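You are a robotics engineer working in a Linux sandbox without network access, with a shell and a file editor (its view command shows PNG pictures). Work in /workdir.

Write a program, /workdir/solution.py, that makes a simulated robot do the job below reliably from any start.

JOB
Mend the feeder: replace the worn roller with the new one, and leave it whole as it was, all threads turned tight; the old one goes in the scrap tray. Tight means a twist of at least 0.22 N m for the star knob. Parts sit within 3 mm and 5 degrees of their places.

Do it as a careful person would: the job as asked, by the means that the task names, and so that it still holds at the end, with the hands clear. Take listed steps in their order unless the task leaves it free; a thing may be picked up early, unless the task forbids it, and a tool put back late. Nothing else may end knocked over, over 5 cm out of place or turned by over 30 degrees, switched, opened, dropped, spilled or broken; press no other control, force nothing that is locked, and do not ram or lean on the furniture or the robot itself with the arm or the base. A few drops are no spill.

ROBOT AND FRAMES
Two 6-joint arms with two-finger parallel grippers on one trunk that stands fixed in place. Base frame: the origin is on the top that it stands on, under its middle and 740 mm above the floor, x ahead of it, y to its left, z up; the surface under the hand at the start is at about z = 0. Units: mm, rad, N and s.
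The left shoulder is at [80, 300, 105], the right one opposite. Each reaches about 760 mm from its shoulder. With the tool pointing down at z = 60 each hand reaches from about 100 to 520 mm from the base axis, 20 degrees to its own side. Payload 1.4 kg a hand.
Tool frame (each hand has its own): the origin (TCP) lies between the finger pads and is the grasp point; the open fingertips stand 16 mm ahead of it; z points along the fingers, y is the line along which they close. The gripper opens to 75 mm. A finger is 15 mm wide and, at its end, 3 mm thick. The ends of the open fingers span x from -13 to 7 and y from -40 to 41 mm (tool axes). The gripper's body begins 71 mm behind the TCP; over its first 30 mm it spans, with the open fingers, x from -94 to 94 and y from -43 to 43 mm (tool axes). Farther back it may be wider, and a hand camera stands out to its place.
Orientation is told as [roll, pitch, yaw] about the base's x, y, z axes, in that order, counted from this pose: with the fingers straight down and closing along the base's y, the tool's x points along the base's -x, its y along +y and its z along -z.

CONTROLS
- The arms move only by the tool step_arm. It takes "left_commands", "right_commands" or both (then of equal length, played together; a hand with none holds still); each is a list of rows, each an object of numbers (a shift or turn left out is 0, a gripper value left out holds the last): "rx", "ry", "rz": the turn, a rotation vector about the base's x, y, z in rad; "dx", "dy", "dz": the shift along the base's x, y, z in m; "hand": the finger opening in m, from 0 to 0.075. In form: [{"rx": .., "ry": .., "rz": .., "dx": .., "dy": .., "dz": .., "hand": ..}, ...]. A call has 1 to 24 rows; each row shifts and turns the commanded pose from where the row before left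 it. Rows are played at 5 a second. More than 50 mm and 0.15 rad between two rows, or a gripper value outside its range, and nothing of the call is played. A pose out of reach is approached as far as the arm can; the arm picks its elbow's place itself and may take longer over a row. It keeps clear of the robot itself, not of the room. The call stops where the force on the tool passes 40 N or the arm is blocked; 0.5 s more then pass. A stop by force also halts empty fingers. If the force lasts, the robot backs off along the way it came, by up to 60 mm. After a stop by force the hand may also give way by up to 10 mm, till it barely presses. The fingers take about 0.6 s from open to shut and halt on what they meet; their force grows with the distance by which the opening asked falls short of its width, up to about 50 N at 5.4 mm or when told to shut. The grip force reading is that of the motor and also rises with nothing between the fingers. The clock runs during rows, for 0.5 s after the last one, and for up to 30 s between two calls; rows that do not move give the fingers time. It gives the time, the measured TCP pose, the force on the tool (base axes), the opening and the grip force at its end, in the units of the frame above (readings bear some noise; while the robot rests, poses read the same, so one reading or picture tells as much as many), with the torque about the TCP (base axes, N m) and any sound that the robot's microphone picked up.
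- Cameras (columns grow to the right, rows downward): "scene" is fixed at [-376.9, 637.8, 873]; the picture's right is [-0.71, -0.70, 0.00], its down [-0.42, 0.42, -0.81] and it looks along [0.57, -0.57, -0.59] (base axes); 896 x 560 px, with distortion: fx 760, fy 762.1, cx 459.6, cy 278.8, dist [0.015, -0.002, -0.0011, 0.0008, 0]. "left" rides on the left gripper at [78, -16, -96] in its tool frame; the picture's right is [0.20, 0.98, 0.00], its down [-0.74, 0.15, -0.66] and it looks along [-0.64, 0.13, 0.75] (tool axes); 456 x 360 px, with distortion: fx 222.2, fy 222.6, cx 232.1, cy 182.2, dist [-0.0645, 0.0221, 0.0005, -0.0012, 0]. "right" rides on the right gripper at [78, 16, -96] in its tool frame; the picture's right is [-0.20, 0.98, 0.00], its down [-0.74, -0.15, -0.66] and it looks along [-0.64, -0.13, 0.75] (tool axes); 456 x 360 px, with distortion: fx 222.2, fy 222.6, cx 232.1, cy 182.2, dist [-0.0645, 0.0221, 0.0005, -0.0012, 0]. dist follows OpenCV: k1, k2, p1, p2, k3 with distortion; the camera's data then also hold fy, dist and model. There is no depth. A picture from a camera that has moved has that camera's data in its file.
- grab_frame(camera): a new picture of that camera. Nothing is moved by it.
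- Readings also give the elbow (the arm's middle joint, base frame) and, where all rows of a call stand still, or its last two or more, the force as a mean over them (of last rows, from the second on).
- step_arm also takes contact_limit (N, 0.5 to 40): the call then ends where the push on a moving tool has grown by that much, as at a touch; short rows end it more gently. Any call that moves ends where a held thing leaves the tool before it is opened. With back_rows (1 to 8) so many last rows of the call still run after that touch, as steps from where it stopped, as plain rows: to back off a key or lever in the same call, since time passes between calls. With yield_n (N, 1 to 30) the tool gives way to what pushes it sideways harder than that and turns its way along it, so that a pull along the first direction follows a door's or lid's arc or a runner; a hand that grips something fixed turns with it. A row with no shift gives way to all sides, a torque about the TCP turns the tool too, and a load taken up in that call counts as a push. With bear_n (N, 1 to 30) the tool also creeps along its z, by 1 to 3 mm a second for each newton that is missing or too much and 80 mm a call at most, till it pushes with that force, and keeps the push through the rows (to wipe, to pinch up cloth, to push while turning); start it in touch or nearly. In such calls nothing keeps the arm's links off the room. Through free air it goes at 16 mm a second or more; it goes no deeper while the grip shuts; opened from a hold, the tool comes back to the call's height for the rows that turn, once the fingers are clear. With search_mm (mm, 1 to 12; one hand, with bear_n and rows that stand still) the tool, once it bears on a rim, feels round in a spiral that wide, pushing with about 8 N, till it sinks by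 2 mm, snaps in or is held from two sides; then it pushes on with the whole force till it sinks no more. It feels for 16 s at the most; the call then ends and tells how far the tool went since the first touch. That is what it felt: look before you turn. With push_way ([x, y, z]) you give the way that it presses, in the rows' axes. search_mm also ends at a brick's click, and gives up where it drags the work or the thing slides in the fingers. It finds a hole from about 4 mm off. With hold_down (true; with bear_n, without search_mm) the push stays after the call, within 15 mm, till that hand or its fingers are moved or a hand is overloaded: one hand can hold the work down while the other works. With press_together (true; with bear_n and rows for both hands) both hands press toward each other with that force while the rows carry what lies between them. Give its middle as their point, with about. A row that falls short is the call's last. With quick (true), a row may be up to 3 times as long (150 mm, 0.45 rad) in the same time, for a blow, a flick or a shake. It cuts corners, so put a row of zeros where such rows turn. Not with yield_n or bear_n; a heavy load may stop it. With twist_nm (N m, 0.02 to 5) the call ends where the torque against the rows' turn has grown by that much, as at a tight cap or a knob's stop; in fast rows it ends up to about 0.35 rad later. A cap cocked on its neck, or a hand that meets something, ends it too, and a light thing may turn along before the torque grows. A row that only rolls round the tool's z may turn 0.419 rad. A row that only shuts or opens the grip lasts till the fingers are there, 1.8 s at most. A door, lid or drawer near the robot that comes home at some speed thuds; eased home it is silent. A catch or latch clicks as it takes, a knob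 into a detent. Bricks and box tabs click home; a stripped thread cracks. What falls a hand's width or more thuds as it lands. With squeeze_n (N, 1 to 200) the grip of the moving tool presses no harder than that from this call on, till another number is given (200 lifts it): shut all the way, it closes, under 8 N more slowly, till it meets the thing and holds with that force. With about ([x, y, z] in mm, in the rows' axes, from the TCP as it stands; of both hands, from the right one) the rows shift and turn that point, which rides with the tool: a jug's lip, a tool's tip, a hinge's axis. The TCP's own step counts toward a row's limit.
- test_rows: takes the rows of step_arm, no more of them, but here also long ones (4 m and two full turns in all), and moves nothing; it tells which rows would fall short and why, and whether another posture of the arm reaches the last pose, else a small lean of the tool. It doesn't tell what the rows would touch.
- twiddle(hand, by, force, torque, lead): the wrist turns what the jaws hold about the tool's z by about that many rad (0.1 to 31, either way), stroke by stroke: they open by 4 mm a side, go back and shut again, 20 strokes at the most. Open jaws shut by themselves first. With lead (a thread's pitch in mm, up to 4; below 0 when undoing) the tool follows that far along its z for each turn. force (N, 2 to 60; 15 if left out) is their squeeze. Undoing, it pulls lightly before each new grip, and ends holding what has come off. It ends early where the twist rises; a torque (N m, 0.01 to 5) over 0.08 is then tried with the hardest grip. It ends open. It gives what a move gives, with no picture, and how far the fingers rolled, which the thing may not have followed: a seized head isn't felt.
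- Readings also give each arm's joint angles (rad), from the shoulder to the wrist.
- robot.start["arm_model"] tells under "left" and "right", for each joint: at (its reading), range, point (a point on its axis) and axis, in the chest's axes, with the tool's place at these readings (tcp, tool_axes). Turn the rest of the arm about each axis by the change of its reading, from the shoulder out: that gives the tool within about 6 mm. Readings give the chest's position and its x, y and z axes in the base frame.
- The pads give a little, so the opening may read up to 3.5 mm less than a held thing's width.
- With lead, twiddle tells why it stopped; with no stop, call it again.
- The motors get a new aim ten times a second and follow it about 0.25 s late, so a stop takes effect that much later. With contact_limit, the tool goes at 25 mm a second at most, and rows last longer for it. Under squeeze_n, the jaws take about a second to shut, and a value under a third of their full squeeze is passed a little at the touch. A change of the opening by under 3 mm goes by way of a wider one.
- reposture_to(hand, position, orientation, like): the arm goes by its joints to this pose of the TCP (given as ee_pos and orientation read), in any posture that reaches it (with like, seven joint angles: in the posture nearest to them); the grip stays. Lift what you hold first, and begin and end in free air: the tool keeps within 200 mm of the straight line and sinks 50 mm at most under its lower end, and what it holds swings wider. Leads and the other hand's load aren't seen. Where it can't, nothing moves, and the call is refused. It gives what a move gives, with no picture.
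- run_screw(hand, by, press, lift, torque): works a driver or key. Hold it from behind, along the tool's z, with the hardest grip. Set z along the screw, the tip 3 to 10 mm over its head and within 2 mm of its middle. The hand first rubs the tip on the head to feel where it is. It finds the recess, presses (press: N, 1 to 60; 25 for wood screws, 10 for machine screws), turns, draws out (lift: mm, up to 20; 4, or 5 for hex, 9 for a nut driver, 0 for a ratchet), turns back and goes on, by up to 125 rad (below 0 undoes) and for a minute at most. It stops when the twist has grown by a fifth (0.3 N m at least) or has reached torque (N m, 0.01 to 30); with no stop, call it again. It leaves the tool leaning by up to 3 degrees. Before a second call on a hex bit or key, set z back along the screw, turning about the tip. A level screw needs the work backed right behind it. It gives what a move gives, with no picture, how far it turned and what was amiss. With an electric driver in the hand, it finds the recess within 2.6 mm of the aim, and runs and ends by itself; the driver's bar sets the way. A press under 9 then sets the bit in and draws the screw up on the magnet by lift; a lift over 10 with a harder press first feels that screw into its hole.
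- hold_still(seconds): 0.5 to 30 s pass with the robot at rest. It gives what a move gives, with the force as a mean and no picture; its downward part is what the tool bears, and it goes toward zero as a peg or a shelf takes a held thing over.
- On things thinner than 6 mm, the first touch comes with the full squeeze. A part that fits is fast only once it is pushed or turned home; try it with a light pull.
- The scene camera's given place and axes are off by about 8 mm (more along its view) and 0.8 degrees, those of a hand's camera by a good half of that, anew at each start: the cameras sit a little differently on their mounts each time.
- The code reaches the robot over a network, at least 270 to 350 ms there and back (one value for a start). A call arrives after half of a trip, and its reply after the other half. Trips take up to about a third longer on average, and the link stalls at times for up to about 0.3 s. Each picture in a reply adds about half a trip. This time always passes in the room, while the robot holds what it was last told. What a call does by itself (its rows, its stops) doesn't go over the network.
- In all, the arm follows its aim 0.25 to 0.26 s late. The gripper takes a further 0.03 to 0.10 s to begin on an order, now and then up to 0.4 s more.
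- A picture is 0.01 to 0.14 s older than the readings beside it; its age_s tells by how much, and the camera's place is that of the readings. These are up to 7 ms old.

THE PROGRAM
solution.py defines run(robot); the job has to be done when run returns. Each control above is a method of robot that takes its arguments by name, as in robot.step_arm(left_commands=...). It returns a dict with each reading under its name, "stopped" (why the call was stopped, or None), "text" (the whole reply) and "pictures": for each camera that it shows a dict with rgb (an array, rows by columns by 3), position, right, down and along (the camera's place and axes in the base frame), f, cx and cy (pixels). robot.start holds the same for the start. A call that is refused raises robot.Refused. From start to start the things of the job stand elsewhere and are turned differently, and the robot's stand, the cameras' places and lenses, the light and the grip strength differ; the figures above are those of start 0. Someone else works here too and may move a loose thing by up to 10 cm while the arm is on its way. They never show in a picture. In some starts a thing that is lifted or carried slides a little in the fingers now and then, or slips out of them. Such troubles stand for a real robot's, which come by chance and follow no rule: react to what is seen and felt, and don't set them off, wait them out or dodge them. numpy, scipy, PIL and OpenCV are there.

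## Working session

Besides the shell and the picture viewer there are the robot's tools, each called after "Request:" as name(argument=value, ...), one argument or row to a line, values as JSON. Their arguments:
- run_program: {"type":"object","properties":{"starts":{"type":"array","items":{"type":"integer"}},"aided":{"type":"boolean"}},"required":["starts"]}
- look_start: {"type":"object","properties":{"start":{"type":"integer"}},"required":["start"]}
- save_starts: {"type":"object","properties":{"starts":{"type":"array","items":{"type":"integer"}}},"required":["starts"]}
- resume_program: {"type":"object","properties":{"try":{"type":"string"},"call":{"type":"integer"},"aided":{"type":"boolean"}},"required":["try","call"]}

Start 0 reads:
t: 0.0
left_ee_pos: [398.4, 296.3, 121.0]
left_orientation: [-0.007, 0.009, 0.002]
left_contact_force: [0.3, -0.5, 0.4]
left_ft_torque: [0.0, 0.02, -0.01]
left_width: 75.0
left_finger_force: 0.1
left_joint angles: [0.007, 0.442, 0.0, 1.3, 1.408, 1.564, 0.009]
left_elbow: [193.2, 299.1, 344.1]
right_ee_pos: [396.8, -296.6, 122.1]
right_orientation: [0.007, 0.031, 0.012]
right_contact_force: [0.5, -0.4, -0.5]
right_ft_torque: [0.04, 0.01, 0.01]
right_width: 75.0
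right_finger_force: 0.0
right_joint angles: [0.007, 0.457, 0.0, 1.279, 1.436, 1.564, -0.005]
right_elbow: [195.9, -299.0, 341.9]
chest position: [-0.0, 0.1, 105.2]
chest axes: [[1.0, 0.0, 0.0], [0.0, 1.0, 0.0], [0.0, 0.0, 1.0]]
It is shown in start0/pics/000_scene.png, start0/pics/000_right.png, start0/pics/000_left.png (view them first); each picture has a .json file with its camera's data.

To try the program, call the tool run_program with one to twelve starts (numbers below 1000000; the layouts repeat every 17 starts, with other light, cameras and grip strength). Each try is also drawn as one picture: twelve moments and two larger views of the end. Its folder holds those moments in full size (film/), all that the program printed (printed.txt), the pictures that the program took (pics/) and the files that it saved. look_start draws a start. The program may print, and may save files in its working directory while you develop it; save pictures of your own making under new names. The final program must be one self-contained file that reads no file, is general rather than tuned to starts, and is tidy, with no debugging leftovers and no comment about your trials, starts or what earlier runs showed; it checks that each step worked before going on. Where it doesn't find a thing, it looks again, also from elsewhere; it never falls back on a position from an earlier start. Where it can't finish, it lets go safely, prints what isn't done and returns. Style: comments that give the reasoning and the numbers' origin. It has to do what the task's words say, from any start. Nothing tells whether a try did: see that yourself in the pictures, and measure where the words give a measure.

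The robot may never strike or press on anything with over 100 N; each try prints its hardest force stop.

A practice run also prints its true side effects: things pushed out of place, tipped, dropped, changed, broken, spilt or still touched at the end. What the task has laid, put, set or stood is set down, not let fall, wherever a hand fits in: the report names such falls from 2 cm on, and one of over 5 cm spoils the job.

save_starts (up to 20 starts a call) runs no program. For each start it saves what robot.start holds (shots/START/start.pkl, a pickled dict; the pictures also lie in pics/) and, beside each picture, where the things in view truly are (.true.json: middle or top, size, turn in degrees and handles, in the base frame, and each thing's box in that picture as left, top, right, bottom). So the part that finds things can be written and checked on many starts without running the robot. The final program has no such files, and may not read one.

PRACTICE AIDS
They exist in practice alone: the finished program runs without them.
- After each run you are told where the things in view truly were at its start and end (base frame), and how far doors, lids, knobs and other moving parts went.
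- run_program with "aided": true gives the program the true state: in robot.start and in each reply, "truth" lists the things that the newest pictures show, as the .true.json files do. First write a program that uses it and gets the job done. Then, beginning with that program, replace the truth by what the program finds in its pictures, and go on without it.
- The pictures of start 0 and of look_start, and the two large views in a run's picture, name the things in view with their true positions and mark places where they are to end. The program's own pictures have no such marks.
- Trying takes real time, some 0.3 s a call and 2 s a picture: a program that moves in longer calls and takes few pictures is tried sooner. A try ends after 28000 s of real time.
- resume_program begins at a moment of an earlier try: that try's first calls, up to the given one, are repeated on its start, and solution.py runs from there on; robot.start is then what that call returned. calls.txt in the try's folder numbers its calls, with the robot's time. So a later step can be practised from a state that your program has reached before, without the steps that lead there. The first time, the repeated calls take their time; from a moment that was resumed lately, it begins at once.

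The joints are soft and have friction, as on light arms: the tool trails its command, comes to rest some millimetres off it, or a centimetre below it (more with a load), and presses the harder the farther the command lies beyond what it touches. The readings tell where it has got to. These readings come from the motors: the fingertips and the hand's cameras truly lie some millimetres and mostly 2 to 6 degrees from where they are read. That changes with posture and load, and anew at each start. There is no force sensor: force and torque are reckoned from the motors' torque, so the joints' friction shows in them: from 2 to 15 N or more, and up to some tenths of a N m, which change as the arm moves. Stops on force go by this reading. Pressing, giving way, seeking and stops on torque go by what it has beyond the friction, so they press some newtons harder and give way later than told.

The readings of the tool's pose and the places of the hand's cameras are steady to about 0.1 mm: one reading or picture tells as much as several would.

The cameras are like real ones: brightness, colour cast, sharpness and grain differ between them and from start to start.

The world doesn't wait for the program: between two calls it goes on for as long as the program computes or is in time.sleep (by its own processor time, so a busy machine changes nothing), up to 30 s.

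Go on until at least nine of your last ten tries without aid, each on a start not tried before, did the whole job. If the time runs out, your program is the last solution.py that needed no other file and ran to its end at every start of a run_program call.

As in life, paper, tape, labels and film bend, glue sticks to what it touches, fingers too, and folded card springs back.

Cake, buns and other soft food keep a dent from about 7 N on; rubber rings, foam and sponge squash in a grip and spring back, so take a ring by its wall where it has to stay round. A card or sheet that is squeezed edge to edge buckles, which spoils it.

```bash
cd /workdir; ls -laR . | head -50; for f in start0/pics/*.json; do echo $f; cat $f; echo; done; nproc; free -g; python3 -c "import cv2, scipy, numpy; print(cv2.__version__, scipy.__version__, numpy.__version__)"; python3 --version; pip list 2>/dev/null
```

```text
.:
total 16
drwxr-xr-x  4 agent agent 4096 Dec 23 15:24 .
drwxr-xr-x 22 root  root  4096 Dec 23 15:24 ..
drwxr-xr-x  2 agent agent 4096 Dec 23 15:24 pics
drwxr-xr-x  3 agent agent 4096 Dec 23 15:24 start0

./pics:
total 8
drwxr-xr-x 2 agent agent 4096 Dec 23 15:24 .
drwxr-xr-x 4 agent agent 4096 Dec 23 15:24 ..

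./start0:
total 12
drwxr-xr-x 3 agent agent 4096 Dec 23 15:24 .
drwxr-xr-x 4 agent agent 4096 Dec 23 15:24 ..
drwxr-xr-x 2 agent agent 4096 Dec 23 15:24 pics

./start0/pics:
total 1068
drwxr-xr-x 2 agent agent   4096 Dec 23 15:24 .
drwxr-xr-x 3 agent agent   4096 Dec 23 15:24 ..
-rw-r--r-- 1 agent agent    272 Jan  1  1970 000_left.json
-rw-r--r-- 1 agent agent 242370 Jan  1  1970 000_left.png
-rw-r--r-- 1 agent agent    274 Jan  1  1970 000_right.json
-rw-r--r-- 1 agent agent 224353 Jan  1  1970 000_right.png
-rw-r--r-- 1 agent agent    271 Jan  1  1970 000_scene.json
-rw-r--r-- 1 agent agent 601669 Jan  1  1970 000_scene.png
start0/pics/000_left.json
{"position": [322.0, 281.0, 216.2], "right": [-0.2059, 0.9785, -0.0037], "down": [0.7437, 0.159, 0.6494], "along": [0.636, 0.131, -0.7605], "f": 222.2, "cx": 232.1, "cy": 182.2, "fy": 222.6, "dist": [-0.0645, 0.0221, 0.0005, -0.0012, 0], "model": "radial", "age_s": 0.049}
start0/pics/000_right.json
{"position": [321.9, -281.5, 221.7], "right": [0.1899, 0.9818, 0.0016], "down": [0.7599, -0.148, 0.633], "along": [0.6217, -0.1191, -0.7741], "f": 222.2, "cx": 232.1, "cy": 182.2, "fy": 222.6, "dist": [-0.0645, 0.0221, 0.0005, -0.0012, 0], "model": "radial", "age_s": 0.046}
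start0/pics/000_scene.json
{"position": [-376.9, 637.8, 873.0], "right": [-0.7116, -0.7026, 0.0], "down": [-0.4166, 0.422, -0.8052], "along": [0.5657, -0.573, -0.593], "f": 760.0, "cx": 459.6, "cy": 278.8, "fy": 762.1, "dist": [0.015, -0.002, -0.0011, 0.0008, 0], "model": "radial", "age_s": 0.065}
2
               total        used        free      shared  buff/cache   available
Mem:               3           0           3           0           0           3
Swap:              0           0           0
4.12.0 1.16.1 2.3.5
Python 3.13.15
```

View /workdir/start0/pics/000_scene.png

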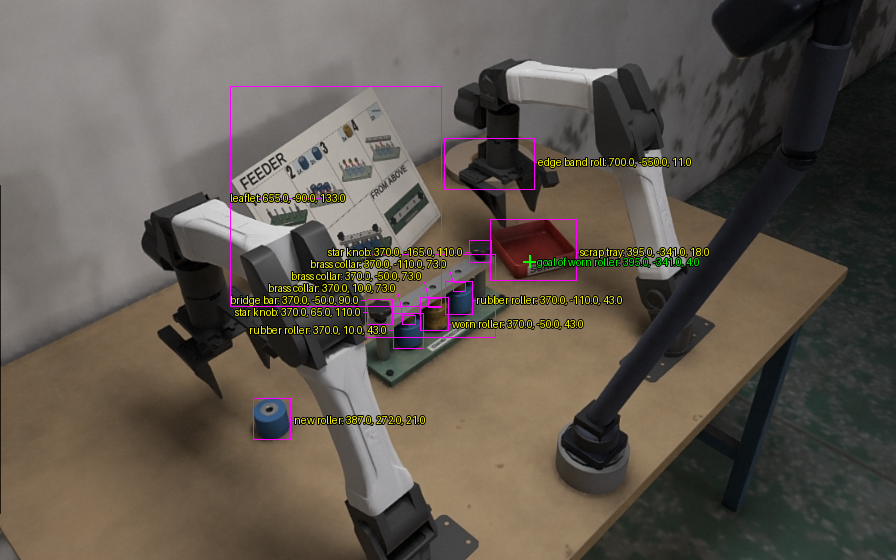

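View /workdir/start0/pics/000_right.png

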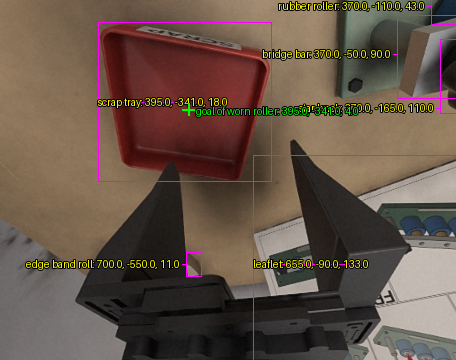

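View /workdir/start0/pics/000_left.png

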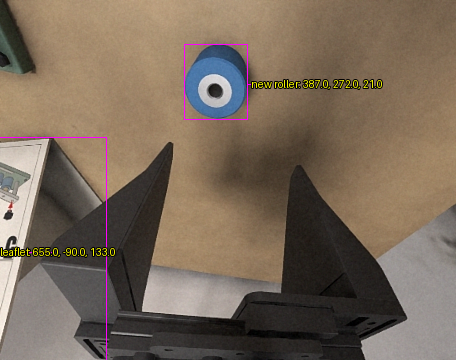

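Request:
save_starts(
  starts=[0,1,2,3,4,5,6,7,8,9,10,11,12,13,14,15,16],
)

```text
shots/0: start.pkl, pics/000_scene.true.json, pics/000_right.true.json, pics/000_left.true.json
shots/1: start.pkl, pics/000_scene.true.json, pics/000_right.true.json, pics/000_left.true.json
shots/2: start.pkl, pics/000_scene.true.json, pics/000_right.true.json, pics/000_left.true.json
shots/3: start.pkl, pics/000_scene.true.json, pics/000_right.true.json, pics/000_left.true.json
shots/4: start.pkl, pics/000_scene.true.json, pics/000_right.true.json, pics/000_left.true.json
shots/5: start.pkl, pics/000_scene.true.json, pics/000_right.true.json, pics/000_left.true.json
shots/6: start.pkl, pics/000_scene.true.json, pics/000_right.true.json, pics/000_left.true.json
shots/7: start.pkl, pics/000_scene.true.json, pics/000_right.true.json, pics/000_left.true.json
shots/8: start.pkl, pics/000_scene.true.json, pics/000_right.true.json, pics/000_left.true.json
shots/9: start.pkl, pics/000_scene.true.json, pics/000_right.true.json, pics/000_left.true.json
shots/10: start.pkl, pics/000_scene.true.json, pics/000_right.true.json, pics/000_left.true.json
shots/11: start.pkl, pics/000_scene.true.json, pics/000_right.true.json, pics/000_left.true.json
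shots/12: start.pkl, pics/000_scene.true.json, pics/000_right.true.json, pics/000_left.true.json
shots/13: start.pkl, pics/000_scene.true.json, pics/000_right.true.json, pics/000_left.true.json
shots/14: start.pkl, pics/000_scene.true.json, pics/000_right.true.json, pics/000_left.true.json
shots/15: start.pkl, pics/000_scene.true.json, pics/000_right.true.json, pics/000_left.true.json
shots/16: start.pkl, pics/000_scene.true.json, pics/000_right.true.json, pics/000_left.true.json
```

```bash
cd /workdir; ls shots/0 shots/0/pics; cat shots/0/pics/000_scene.true.json; echo; python3 -c "
import pickle
s=pickle.load(open('shots/0/start.pkl','rb'))
for k,v in s.items():
    if k=='pictures':
        for c,p in v.items():
            print(c,{a:(b if a!='rgb' else b.shape) for a,b in p.items()})
    else: print(k,v)
"
```

```text
shots/0:
pics
start.pkl

shots/0/pics:
000_left.json
000_left.png
000_left.true.json
000_right.json
000_right.png
000_right.true.json
000_scene.json
000_scene.png
000_scene.true.json
{"time_s": 0.0, "things": [{"name": "rubber roller", "centre": [370.0, 10.0, 43.0], "size": [48.0, 48.0, 42.0], "yaw": -90.0, "tilt": 0, "foot_top_z": [22.0, 64.0], "box": [393, 313, 423, 348]}, {"name": "brass collar", "centre": [370.0, 10.0, 73.0], "size": [24.0, 24.0, 18.0], "yaw": -90.0, "tilt": 0, "foot_top_z": [64.0, 82.0], "box": [402, 315, 415, 324]}, {"name": "new roller", "centre": [387.0, 272.0, 21.0], "size": [48.0, 48.0, 42.0], "yaw": 31.0, "tilt": 0, "foot_top_z": [0.0, 42.0], "box": [253, 398, 290, 439]}, {"name": "brass collar", "centre": [370.0, -50.0, 73.0], "size": [24.0, 24.0, 18.0], "yaw": -90.0, "tilt": 0, "foot_top_z": [64.0, 82.0], "box": [428, 298, 441, 307]}, {"name": "rubber roller", "centre": [370.0, -110.0, 43.0], "size": [48.0, 48.0, 42.0],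 "yaw": -90.0, "tilt": 0, "foot_top_z": [22.0, 64.0], "box": [445, 281, 472, 314]}, {"name": "brass collar", "centre": [370.0, -110.0, 73.0], "size": [24.0, 24.0, 18.0], "yaw": -90.0, "tilt": 0, "foot_top_z": [64.0, 82.0], "box": [453, 282, 465, 291]}, {"name": "bridge bar", "centre": [370.0, -50.0, 90.0], "size": [270.0, 32.0, 14.0], "yaw": -90.0, "tilt": 0, "foot_top_z": [83.0, 97.0], "box": [365, 254, 495, 337]}, {"name": "star knob", "centre": [370.0, 65.0, 110.0], "size": [38.0, 33.0, 26.0], "yaw": -90.0, "tilt": 0, "foot_top_z": [97.0, 123.0], "box": [367, 299, 392, 324]}, {"name": "star knob", "centre": [370.0, -165.0, 110.0], "size": [38.0, 33.0, 26.0], "yaw": -90.0, "tilt": 0, "foot_top_z": [97.0, 123.0], "box": [469, 240, 491, 262]}, {"name": "worn roller", "centre": [370.0, -50.0, 43.0], "size": [48.0, 48.0, 42.0], "yaw": -90.0, "tilt": 0, "foot_top_z": [22.0, 64.0], "box": [420, 297, 448, 330]}, {"name": "scrap tray", "top": [395.0, -341.0, 4.0], "size": [124.0, 124.0], "yaw": -115.0}, {"name": "scrap tray", "centre": [395.0, -341.0, 18.0], "size": [130.0, 130.0, 35.0], "yaw": -115.0, "tilt": 0, "foot_top_z": [0.0, 35.0], "box": [490, 219, 576, 280]}, {"name": "leaflet", "centre": [655.0, -90.0, 133.0], "size": [420.0, 193.0, 265.0], "yaw": -72.0, "tilt": 0, "foot_top_z": [0.0, 265.0], "box": [230, 86, 441, 306]}, {"name": "edge band roll", "centre": [700.0, -550.0, 11.0], "size": [210.0, 210.0, 22.0], "yaw": -65.0, "tilt": 0, "foot_top_z": [0.0, 22.0], "box": [444, 138, 534, 189]}]}
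stopped None
text t: 0.0
left_ee_pos: [398.4, 296.3, 121.0]
left_orientation: [-0.007, 0.009, 0.002]
left_contact_force: [0.3, -0.5, 0.4]
left_ft_torque: [0.0, 0.02, -0.01]
left_width: 75.0
left_finger_force: 0.1
left_joint angles: [0.007, 0.442, 0.0, 1.3, 1.408, 1.564, 0.009]
left_elbow: [193.2, 299.1, 344.1]
right_ee_pos: [396.8, -296.6, 122.1]
right_orientation: [0.007, 0.031, 0.012]
right_contact_force: [0.5, -0.4, -0.5]
right_ft_torque: [0.04, 0.01, 0.01]
right_width: 75.0
right_finger_force: 0.0
right_joint angles: [0.007, 0.457, 0.0, 1.279, 1.436, 1.564, -0.005]
right_elbow: [195.9, -299.0, 341.9]
chest position: [-0.0, 0.1, 105.2]
chest axes: [[1.0, 0.0, 0.0], [0.0, 1.0, 0.0], [0.0, 0.0, 1.0]]
t 0.0
left_ee_pos [398.4, 296.3, 121.0]
left_orientation [-0.007, 0.009, 0.002]
left_contact_force [0.3, -0.5, 0.4]
left_ft_torque [0.0, 0.02, -0.01]
left_width 75.0
left_finger_force 0.1
left_joint angles [0.007, 0.442, 0.0, 1.3, 1.408, 1.564, 0.009]
left_elbow [193.2, 299.1, 344.1]
right_ee_pos [396.8, -296.6, 122.1]
right_orientation [0.007, 0.031, 0.012]
right_contact_force [0.5, -0.4, -0.5]
right_ft_torque [0.04, 0.01, 0.01]
right_width 75.0
right_finger_force 0.0
right_joint angles [0.007, 0.457, 0.0, 1.279, 1.436, 1.564, -0.005]
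right_elbow [195.9, -299.0, 341.9]
chest position [-0.0, 0.1, 105.2]
chest axes [[1.0, 0.0, 0.0], [0.0, 1.0, 0.0], [0.0, 0.0, 1.0]]
scene {'position': array([-376.9,  637.8,  873. ]), 'right': array([-0.7116, -0.7026,  0.    ]), 'down': array([-0.4166,  0.422 , -0.8052]), 'along': array([ 0.5657, -0.573 , -0.593 ]), 'f': 760.0, 'cx': 459.6, 'cy': 278.8, 'fy': 762.1, 'dist': array([ 0.015 , -0.002 , -0.0011,  0.0008,  0.    ]), 'model': 'radial', 'age_s': 0.065, 'rgb': (560, 896, 3)}
right {'position': array([ 321.9, -281.5,  221.7]), 'right': array([0.1899, 0.9818, 0.0016]), 'down': array([ 0.7599, -0.148 ,  0.633 ]), 'along': array([ 0.6217, -0.1191, -0.7741]), 'f': 222.2, 'cx': 232.1, 'cy': 182.2, 'fy': 222.6, 'dist': array([-0.0645,  0.0221,  0.0005, -0.0012,  0.    ]), 'model': 'radial', 'age_s': 0.046, 'rgb': (360, 456, 3)}
left {'position': array([322. , 281. , 216.2]), 'right': array([-0.2059,  0.9785, -0.0037]), 'down': array([0.7437, 0.159 , 0.6494]), 'along': array([ 0.636 ,  0.131 , -0.7605]), 'f': 222.2, 'cx': 232.1, 'cy': 182.2, 'fy': 222.6, 'dist': array([-0.0645,  0.0221,  0.0005, -0.0012,  0.    ]), 'model': 'radial', 'age_s': 0.049, 'rgb': (360, 456, 3)}
arm_model {'left': {'at': [0.00663, 0.44209, 0.0, 1.30062, 1.40831, 1.56451, 0.0082], 'range': [[-2.58309, 3.01942], [-1.53589, 2.05949], [0.0, 0.0], [0.03491, 3.05433], [-1.53589, 1.53589], [0.03491, 3.10669], [-2.05949, 2.05949]], 'point': [[60.0, 300.0, -40.9], [80.0, 299.8, 0.0], [80.0, 299.8, 0.0], [192.9, 299.1, 238.7], [444.6, 297.4, 255.9], [483.4, 297.2, 181.5], [443.6, 297.2, 146.6]], 'axis': [[0.0, 0.0, -1.0], [0.0066, 1.0, 0.0], [0.0, 0.0, 0.0], [0.0066, 1.0, 0.0], [0.0066, 1.0, 0.0], [0.9999, -0.0066, -0.0094], [0.0094, 0.0062, 0.9999]], 'slides': [False, False, False, False, False, False, False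], 'tcp': [398.3, 296.3, 16.0], 'tool_axes': [[-1.0, -0.0016, 0.0094], [-0.0017, 1.0, -0.0062], [-0.0094, -0.0062, -0.9999]]}, 'right': {'at': [0.0075, 0.45693, 0.0, 1.2788, 1.43641, 1.56382, -0.00471], 'range': [[-2.58309, 3.01942], [-1.53589, 2.05949], [0.0, 0.0], [0.03491, 3.05433], [-1.53589, 1.53589], [0.03491, 3.10669], [-2.05949, 2.05949]], 'point': [[60.0, -300.0, -40.9], [80.0, -299.8, 0.0], [80.0, -299.8, 0.0], [196.5, -299.0, 236.9], [448.0, -297.1, 255.9], [485.2, -296.8, 180.7], [444.7, -296.9, 146.6]], 'axis': [[0.0, 0.0, 1.0], [-0.0075, 1.0, 0.0], [0.0, 0.0, 0.0], [-0.0075, 1.0, 0.0], [-0.0075, 1.0, 0.0], [-0.9995, -0.0075, 0.0306], [-0.0307, 0.0067, -0.9995]], 'slides': [False, False, False, False, False, False, False], 'tcp': [396.7, -296.5, 17.0], 'tool_axes': [[-0.9995, -0.0121, 0.0306], [-0.0119, 0.9999, 0.007], [-0.0307, 0.0067, -0.9995]]}}
```

```bash
cd /workdir; python3 -c "
import json,pickle
for i in range(17):
    d=json.load(open(f'shots/{i}/pics/000_scene.true.json'))
    s=pickle.load(open(f'shots/{i}/start.pkl','rb'))
    print('==',i, s['left_ee_pos'], s['right_ee_pos'], s['pictures']['scene']['position'], s['pictures']['scene']['f'], s['pictures']['left']['f'])
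    for t in d['things']:
        if 'centre' in t and t['name'] not in ('brass collar',): print('   ',t['name'],t['centre'],t['size'],t['yaw'])
"
python3 -c "
import pickle,cv2,numpy as np
for j,g in enumerate([range(0,6),range(6,12),range(12,17)]):
    ims=[pickle.load(open(f'/workdir/shots/{i}/start.pkl','rb'))['pictures']['scene']['rgb'] for i in g]
    while len(ims)<6: ims.append(ims[0]*0)
    im=np.vstack([np.hstack(ims[k:k+2]) for k in (0,2,4)])
    cv2.imwrite(f'/workdir/pics/m{j}.png',im[...,::-1])
"
```

```text
== 0 [398.4, 296.3, 121.0] [396.8, -296.6, 122.1] [-376.9  637.8  873. ] 760.0 222.2
    rubber roller [370.0, 10.0, 43.0] [48.0, 48.0, 42.0] -90.0
    new roller [387.0, 272.0, 21.0] [48.0, 48.0, 42.0] 31.0
    rubber roller [370.0, -110.0, 43.0] [48.0, 48.0, 42.0] -90.0
    bridge bar [370.0, -50.0, 90.0] [270.0, 32.0, 14.0] -90.0
    star knob [370.0, 65.0, 110.0] [38.0, 33.0, 26.0] -90.0
    star knob [370.0, -165.0, 110.0] [38.0, 33.0, 26.0] -90.0
    worn roller [370.0, -50.0, 43.0] [48.0, 48.0, 42.0] -90.0
    scrap tray [395.0, -341.0, 18.0] [130.0, 130.0, 35.0] -115.0
    leaflet [655.0, -90.0, 133.0] [420.0, 193.0, 265.0] -72.0
    edge band roll [700.0, -550.0, 11.0] [210.0, 210.0, 22.0] -65.0
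== 1 [395.8, 295.9, 114.8] [397.3, -296.0, 120.7] [-227.  -482.9  749.5] 760.0 222.2
    rubber roller [370.0, 110.0, 43.0] [48.0, 48.0, 42.0] -90.0
    new roller [203.0, 98.0, 21.0] [48.0, 48.0, 42.0] 67.0
    rubber roller [370.0, -10.0, 43.0] [48.0, 48.0, 42.0] -90.0
    bridge bar [370.0, 50.0, 90.0] [270.0, 32.0, 14.0] -90.0
    star knob [370.0, 165.0, 110.0] [38.0, 33.0, 26.0] -90.0
    star knob [370.0, -65.0, 110.0] [38.0, 33.0, 26.0] -90.0
    worn roller [370.0, 50.0, 43.0] [48.0, 48.0, 42.0] -90.0
    scrap tray [246.0, -147.0, 18.0] [130.0, 130.0, 35.0] -125.0
    leaflet [617.0, 115.0, 133.0] [420.0, 193.0, 265.0] -94.0
    edge band roll [700.0, -450.0, 11.0] [210.0, 210.0, 22.0] -65.0
== 2 [396.8, 296.2, 115.5] [397.4, -296.1, 120.7] [-220.5 -521.   560.1] 760.0 222.2
    rubber roller [370.0, 360.0, 43.0] [48.0, 48.0, 42.0] -90.0
    new roller [324.0, 503.0, 21.0] [48.0, 48.0, 42.0] 179.0
    rubber roller [370.0, 240.0, 43.0] [48.0, 48.0, 42.0] -90.0
    bridge bar [370.0, 300.0, 90.0] [270.0, 32.0, 14.0] -90.0
    star knob [370.0, 415.0, 110.0] [38.0, 33.0, 26.0] -90.0
    star knob [370.0, 185.0, 110.0] [38.0, 33.0, 26.0] -90.0
    worn roller [370.0, 300.0, 43.0] [48.0, 48.0, 42.0] -90.0
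    scrap tray [226.0, 122.0, 18.0] [130.0, 130.0, 35.0] -62.0
    leaflet [668.0, 259.0, 133.0] [420.0, 193.0, 265.0] -86.0
    edge band roll [700.0, -200.0, 11.0] [210.0, 210.0, 22.0] -65.0
== 3 [305.0, 296.6, 126.4] [396.8, -296.3, 121.0] [-444.4 -372.6  749. ] 760.0 222.2
    rubber roller [270.0, 360.0, 43.0] [48.0, 48.0, 42.0] -90.0
    new roller [126.0, 509.0, 21.0] [48.0, 48.0, 42.0] -179.0
    rubber roller [270.0, 240.0, 43.0] [48.0, 48.0, 42.0] -90.0
    bridge bar [270.0, 300.0, 90.0] [270.0, 32.0, 14.0] -90.0
    star knob [270.0, 415.0, 110.0] [38.0, 33.0, 26.0] -90.0
    star knob [270.0, 185.0, 110.0] [38.0, 33.0, 26.0] -90.0
    worn roller [270.0, 300.0, 43.0] [48.0, 48.0, 42.0] -90.0
    leaflet [456.0, 237.0, 133.0] [420.0, 193.0, 265.0] -95.0
    edge band roll [600.0, -200.0, 11.0] [210.0, 210.0, 22.0] -65.0
    scrap tray [193.0, 38.0, 18.0] [130.0, 130.0, 35.0] -117.0
== 4 [396.9, 295.7, 127.4] [397.1, -296.1, 125.9] [-452.2 -308.9  706.7] 760.0 222.2
    rubber roller [320.0, 310.0, 43.0] [48.0, 48.0, 42.0] -90.0
    new roller [202.0, 508.0, 21.0] [48.0, 48.0, 42.0] -88.0
    rubber roller [320.0, 190.0, 43.0] [48.0, 48.0, 42.0] -90.0
    bridge bar [320.0, 250.0, 90.0] [270.0, 32.0, 14.0] -90.0
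    star knob [320.0, 365.0, 110.0] [38.0, 33.0, 26.0] -90.0
    star knob [320.0, 135.0, 110.0] [38.0, 33.0, 26.0] -90.0
    worn roller [320.0, 250.0, 43.0] [48.0, 48.0, 42.0] -90.0
    leaflet [539.0, 230.0, 133.0] [420.0, 193.0, 265.0] -104.0
    edge band roll [650.0, -250.0, 11.0] [210.0, 210.0, 22.0] -65.0
    scrap tray [166.0, 39.0, 18.0] [130.0, 130.0, 35.0] -91.0
== 5 [397.1, 295.8, 128.9] [398.3, -296.7, 127.5] [122.3 -40.  997.5] 544.6 222.2
    rubber roller [370.0, 110.0, 43.0] [48.0, 48.0, 42.0] -90.0
    new roller [357.0, 286.0, 21.0] [48.0, 48.0, 42.0] -131.0
    rubber roller [370.0, -10.0, 43.0] [48.0, 48.0, 42.0] -90.0
    bridge bar [370.0, 50.0, 90.0] [270.0, 32.0, 14.0] -90.0
    star knob [370.0, 165.0, 110.0] [38.0, 33.0, 26.0] -90.0
    star knob [370.0, -65.0, 110.0] [38.0, 33.0, 26.0] -90.0
    worn roller [370.0, 50.0, 43.0] [48.0, 48.0, 42.0] -90.0
    scrap tray [206.0, -167.0, 18.0] [130.0, 130.0, 35.0] -107.0
    leaflet [604.0, 96.0, 133.0] [420.0, 193.0, 265.0] -82.0
    edge band roll [700.0, -450.0, 11.0] [210.0, 210.0, 22.0] -65.0
== 6 [396.8, 295.4, 115.1] [398.1, -296.3, 120.4] [-255.7 1178.6  542.5] 760.0 222.2
    rubber roller [370.0, 310.0, 43.0] [48.0, 48.0, 42.0] -90.0
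    new roller [350.0, 496.0, 21.0] [48.0, 48.0, 42.0] 10.0
    rubber roller [370.0, 190.0, 43.0] [48.0, 48.0, 42.0] -90.0
    bridge bar [370.0, 250.0, 90.0] [270.0, 32.0, 14.0] -90.0
    star knob [370.0, 365.0, 110.0] [38.0, 33.0, 26.0] -90.0
    star knob [370.0, 135.0, 110.0] [38.0, 33.0, 26.0] -90.0
    worn roller [370.0, 250.0, 43.0] [48.0, 48.0, 42.0] -90.0
    leaflet [571.0, 175.0, 133.0] [420.0, 193.0, 265.0] -85.0
    scrap tray [300.0, -91.0, 18.0] [130.0, 130.0, 35.0] -72.0
    edge band roll [700.0, -250.0, 11.0] [210.0, 210.0, 22.0] -65.0
== 7 [396.3, 296.0, 115.3] [397.1, -296.1, 120.7] [-227.6 -449.6  650. ] 725.0 222.2
    rubber roller [370.0, 110.0, 43.0] [48.0, 48.0, 42.0] -90.0
    new roller [242.0, 107.0, 21.0] [48.0, 48.0, 42.0] 20.0
    rubber roller [370.0, -10.0, 43.0] [48.0, 48.0, 42.0] -90.0
    bridge bar [370.0, 50.0, 90.0] [270.0, 32.0, 14.0] -90.0
    star knob [370.0, 165.0, 110.0] [38.0, 33.0, 26.0] -90.0
    star knob [370.0, -65.0, 110.0] [38.0, 33.0, 26.0] -90.0
    worn roller [370.0, 50.0, 43.0] [48.0, 48.0, 42.0] -90.0
    scrap tray [255.0, -141.0, 18.0] [130.0, 130.0, 35.0] -117.0
    leaflet [558.0, 46.0, 133.0] [420.0, 193.0, 265.0] -93.0
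    edge band roll [700.0, -450.0, 11.0] [210.0, 210.0, 22.0] -65.0
== 8 [396.6, 296.4, 115.8] [396.9, -296.2, 121.0] [-503.9 1012.5  505.3] 760.0 222.2
    rubber roller [320.0, 360.0, 43.0] [48.0, 48.0, 42.0] -90.0
    new roller [211.0, 426.0, 21.0] [48.0, 48.0, 42.0] 131.0
    rubber roller [320.0, 240.0, 43.0] [48.0, 48.0, 42.0] -90.0
    bridge bar [320.0, 300.0, 90.0] [270.0, 32.0, 14.0] -90.0
    star knob [320.0, 415.0, 110.0] [38.0, 33.0, 26.0] -90.0
    star knob [320.0, 185.0, 110.0] [38.0, 33.0, 26.0] -90.0
    worn roller [320.0, 300.0, 43.0] [48.0, 48.0, 42.0] -90.0
    leaflet [516.0, 328.0, 133.0] [420.0, 193.0, 265.0] -73.0
    edge band roll [650.0, -200.0, 11.0] [210.0, 210.0, 22.0] -65.0
    scrap tray [223.0, 20.0, 18.0] [130.0, 130.0, 35.0] -50.0
== 9 [395.4, 295.8, 115.9] [396.5, -296.0, 121.6] [-552.7 1079.5  558.7] 760.0 222.2
    rubber roller [320.0, 360.0, 43.0] [48.0, 48.0, 42.0] -90.0
    new roller [134.0, 441.0, 21.0] [48.0, 48.0, 42.0] 156.0
    rubber roller [320.0, 240.0, 43.0] [48.0, 48.0, 42.0] -90.0
    bridge bar [320.0, 300.0, 90.0] [270.0, 32.0, 14.0] -90.0
    star knob [320.0, 415.0, 110.0] [38.0, 33.0, 26.0] -90.0
    star knob [320.0, 185.0, 110.0] [38.0, 33.0, 26.0] -90.0
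    worn roller [320.0, 300.0, 43.0] [48.0, 48.0, 42.0] -90.0
    leaflet [620.0, 294.0, 133.0] [420.0, 193.0, 265.0] -93.0
    edge band roll [650.0, -200.0, 11.0] [210.0, 210.0, 22.0] -65.0
    scrap tray [155.0, 48.0, 18.0] [130.0, 130.0, 35.0] -67.0
== 10 [397.6, 295.9, 108.8] [397.0, -296.1, 120.6] [-19.3 810.8 385. ] 760.0 222.2
    rubber roller [370.0, 110.0, 43.0] [48.0, 48.0, 42.0] -90.0
    new roller [354.0, 341.0, 21.0] [48.0, 48.0, 42.0] 130.0
    rubber roller [370.0, -10.0, 43.0] [48.0, 48.0, 42.0] -90.0
    bridge bar [370.0, 50.0, 90.0] [270.0, 32.0, 14.0] -90.0
    star knob [370.0, 165.0, 110.0] [38.0, 33.0, 26.0] -90.0
    star knob [370.0, -65.0, 110.0] [38.0, 33.0, 26.0] -90.0
    worn roller [370.0, 50.0, 43.0] [48.0, 48.0, 42.0] -90.0
    scrap tray [209.0, -226.0, 18.0] [130.0, 130.0, 35.0] -54.0
    leaflet [623.0, 18.0, 133.0] [420.0, 193.0, 265.0] -86.0
    edge band roll [700.0, -450.0, 11.0] [210.0, 210.0, 22.0] -65.0
== 11 [303.9, 296.8, 131.3] [393.5, -296.2, 127.1] [-310.6 -415.9  688.9] 760.0 222.2
    rubber roller [320.0, 260.0, 43.0] [48.0, 48.0, 42.0] -90.0
    new roller [255.0, 461.0, 21.0] [48.0, 48.0, 42.0] -178.0
    rubber roller [320.0, 140.0, 43.0] [48.0, 48.0, 42.0] -90.0
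    bridge bar [320.0, 200.0, 90.0] [270.0, 32.0, 14.0] -90.0
    star knob [320.0, 315.0, 110.0] [38.0, 33.0, 26.0] -90.0
    star knob [320.0, 85.0, 110.0] [38.0, 33.0, 26.0] -90.0
    worn roller [320.0, 200.0, 43.0] [48.0, 48.0, 42.0] -90.0
    edge band roll [650.0, -300.0, 11.0] [210.0, 210.0, 22.0] -65.0
    scrap tray [275.0, -47.0, 18.0] [130.0, 130.0, 35.0] -104.0
    leaflet [597.0, 171.0, 133.0] [420.0, 193.0, 265.0] -109.0
== 12 [396.2, 295.7, 122.0] [397.4, -296.1, 127.0] [-437.  -495.   405.7] 718.5 222.2
    rubber roller [320.0, 310.0, 43.0] [48.0, 48.0, 42.0] -90.0
    new roller [201.0, 410.0, 21.0] [48.0, 48.0, 42.0] 174.0
    rubber roller [320.0, 190.0, 43.0] [48.0, 48.0, 42.0] -90.0
    bridge bar [320.0, 250.0, 90.0] [270.0, 32.0, 14.0] -90.0
    star knob [320.0, 365.0, 110.0] [38.0, 33.0, 26.0] -90.0
    star knob [320.0, 135.0, 110.0] [38.0, 33.0, 26.0] -90.0
    worn roller [320.0, 250.0, 43.0] [48.0, 48.0, 42.0] -90.0
    leaflet [618.0, 187.0, 133.0] [420.0, 193.0, 265.0] -103.0
    edge band roll [650.0, -250.0, 11.0] [210.0, 210.0, 22.0] -65.0
    scrap tray [319.0, -23.0, 18.0] [130.0, 130.0, 35.0] -110.0
== 13 [396.3, 298.4, 116.1] [395.1, -296.0, 123.3] [-122.  -569.4  738.3] 711.9 222.2
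    rubber roller [370.0, 210.0, 43.0] [48.0, 48.0, 42.0] -90.0
    new roller [215.0, 49.0, 21.0] [48.0, 48.0, 42.0] 145.0
    rubber roller [370.0, 90.0, 43.0] [48.0, 48.0, 42.0] -90.0
    bridge bar [370.0, 150.0, 90.0] [270.0, 32.0, 14.0] -90.0
    star knob [370.0, 265.0, 110.0] [38.0, 33.0, 26.0] -90.0
    star knob [370.0, 35.0, 110.0] [38.0, 33.0, 26.0] -90.0
    worn roller [370.0, 150.0, 43.0] [48.0, 48.0, 42.0] -90.0
    leaflet [594.0, 168.0, 133.0] [420.0, 193.0, 265.0] -86.0
    scrap tray [223.0, -136.0, 18.0] [130.0, 130.0, 35.0] -71.0
    edge band roll [700.0, -350.0, 11.0] [210.0, 210.0, 22.0] -65.0
== 14 [398.0, 295.6, 110.1] [396.9, -296.1, 120.8] [  58.7 -124.1 1002.1] 697.8 222.2
    rubber roller [370.0, 110.0, 43.0] [48.0, 48.0, 42.0] -90.0
    new roller [273.0, 200.0, 21.0] [48.0, 48.0, 42.0] -72.0
    rubber roller [370.0, -10.0, 43.0] [48.0, 48.0, 42.0] -90.0
    bridge bar [370.0, 50.0, 90.0] [270.0, 32.0, 14.0] -90.0
    star knob [370.0, 165.0, 110.0] [38.0, 33.0, 26.0] -90.0
    star knob [370.0, -65.0, 110.0] [38.0, 33.0, 26.0] -90.0
    worn roller [370.0, 50.0, 43.0] [48.0, 48.0, 42.0] -90.0
    scrap tray [416.0, -234.0, 18.0] [130.0, 130.0, 35.0] -66.0
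    leaflet [667.0, 106.0, 133.0] [420.0, 193.0, 265.0] -88.0
    edge band roll [700.0, -450.0, 11.0] [210.0, 210.0, 22.0] -65.0
== 15 [397.1, 299.5, 114.8] [397.0, -294.9, 120.4] [-173.5  325.6 1363.1] 760.0 222.2
    rubber roller [370.0, 210.0, 43.0] [48.0, 48.0, 42.0] -90.0
    new roller [196.0, 204.0, 21.0] [48.0, 48.0, 42.0] -132.0
    rubber roller [370.0, 90.0, 43.0] [48.0, 48.0, 42.0] -90.0
    bridge bar [370.0, 150.0, 90.0] [270.0, 32.0, 14.0] -90.0
    star knob [370.0, 265.0, 110.0] [38.0, 33.0, 26.0] -90.0
    star knob [370.0, 35.0, 110.0] [38.0, 33.0, 26.0] -90.0
    worn roller [370.0, 150.0, 43.0] [48.0, 48.0, 42.0] -90.0
    leaflet [579.0, 223.0, 133.0] [420.0, 193.0, 265.0] -100.0
    scrap tray [293.0, -160.0, 18.0] [130.0, 130.0, 35.0] -82.0
    edge band roll [700.0, -350.0, 11.0] [210.0, 210.0, 22.0] -65.0
== 16 [396.9, 297.1, 114.5] [397.3, -295.2, 120.4] [-331.4 -394.3  685. ] 723.8 222.2
    rubber roller [370.0, 260.0, 43.0] [48.0, 48.0, 42.0] -90.0
    rubber roller [370.0, 140.0, 43.0] [48.0, 48.0, 42.0] -90.0
    bridge bar [370.0, 200.0, 90.0] [270.0, 32.0, 14.0] -90.0
    star knob [370.0, 315.0, 110.0] [38.0, 33.0, 26.0] -90.0
    star knob [370.0, 85.0, 110.0] [38.0, 33.0, 26.0] -90.0
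    worn roller [370.0, 200.0, 43.0] [48.0, 48.0, 42.0] -90.0
    scrap tray [264.0, -119.0, 18.0] [130.0, 130.0, 35.0] -123.0
    leaflet [594.0, 131.0, 133.0] [420.0, 193.0, 265.0] -92.0
    edge band roll [700.0, -300.0, 11.0] [210.0, 210.0, 22.0] -65.0
```

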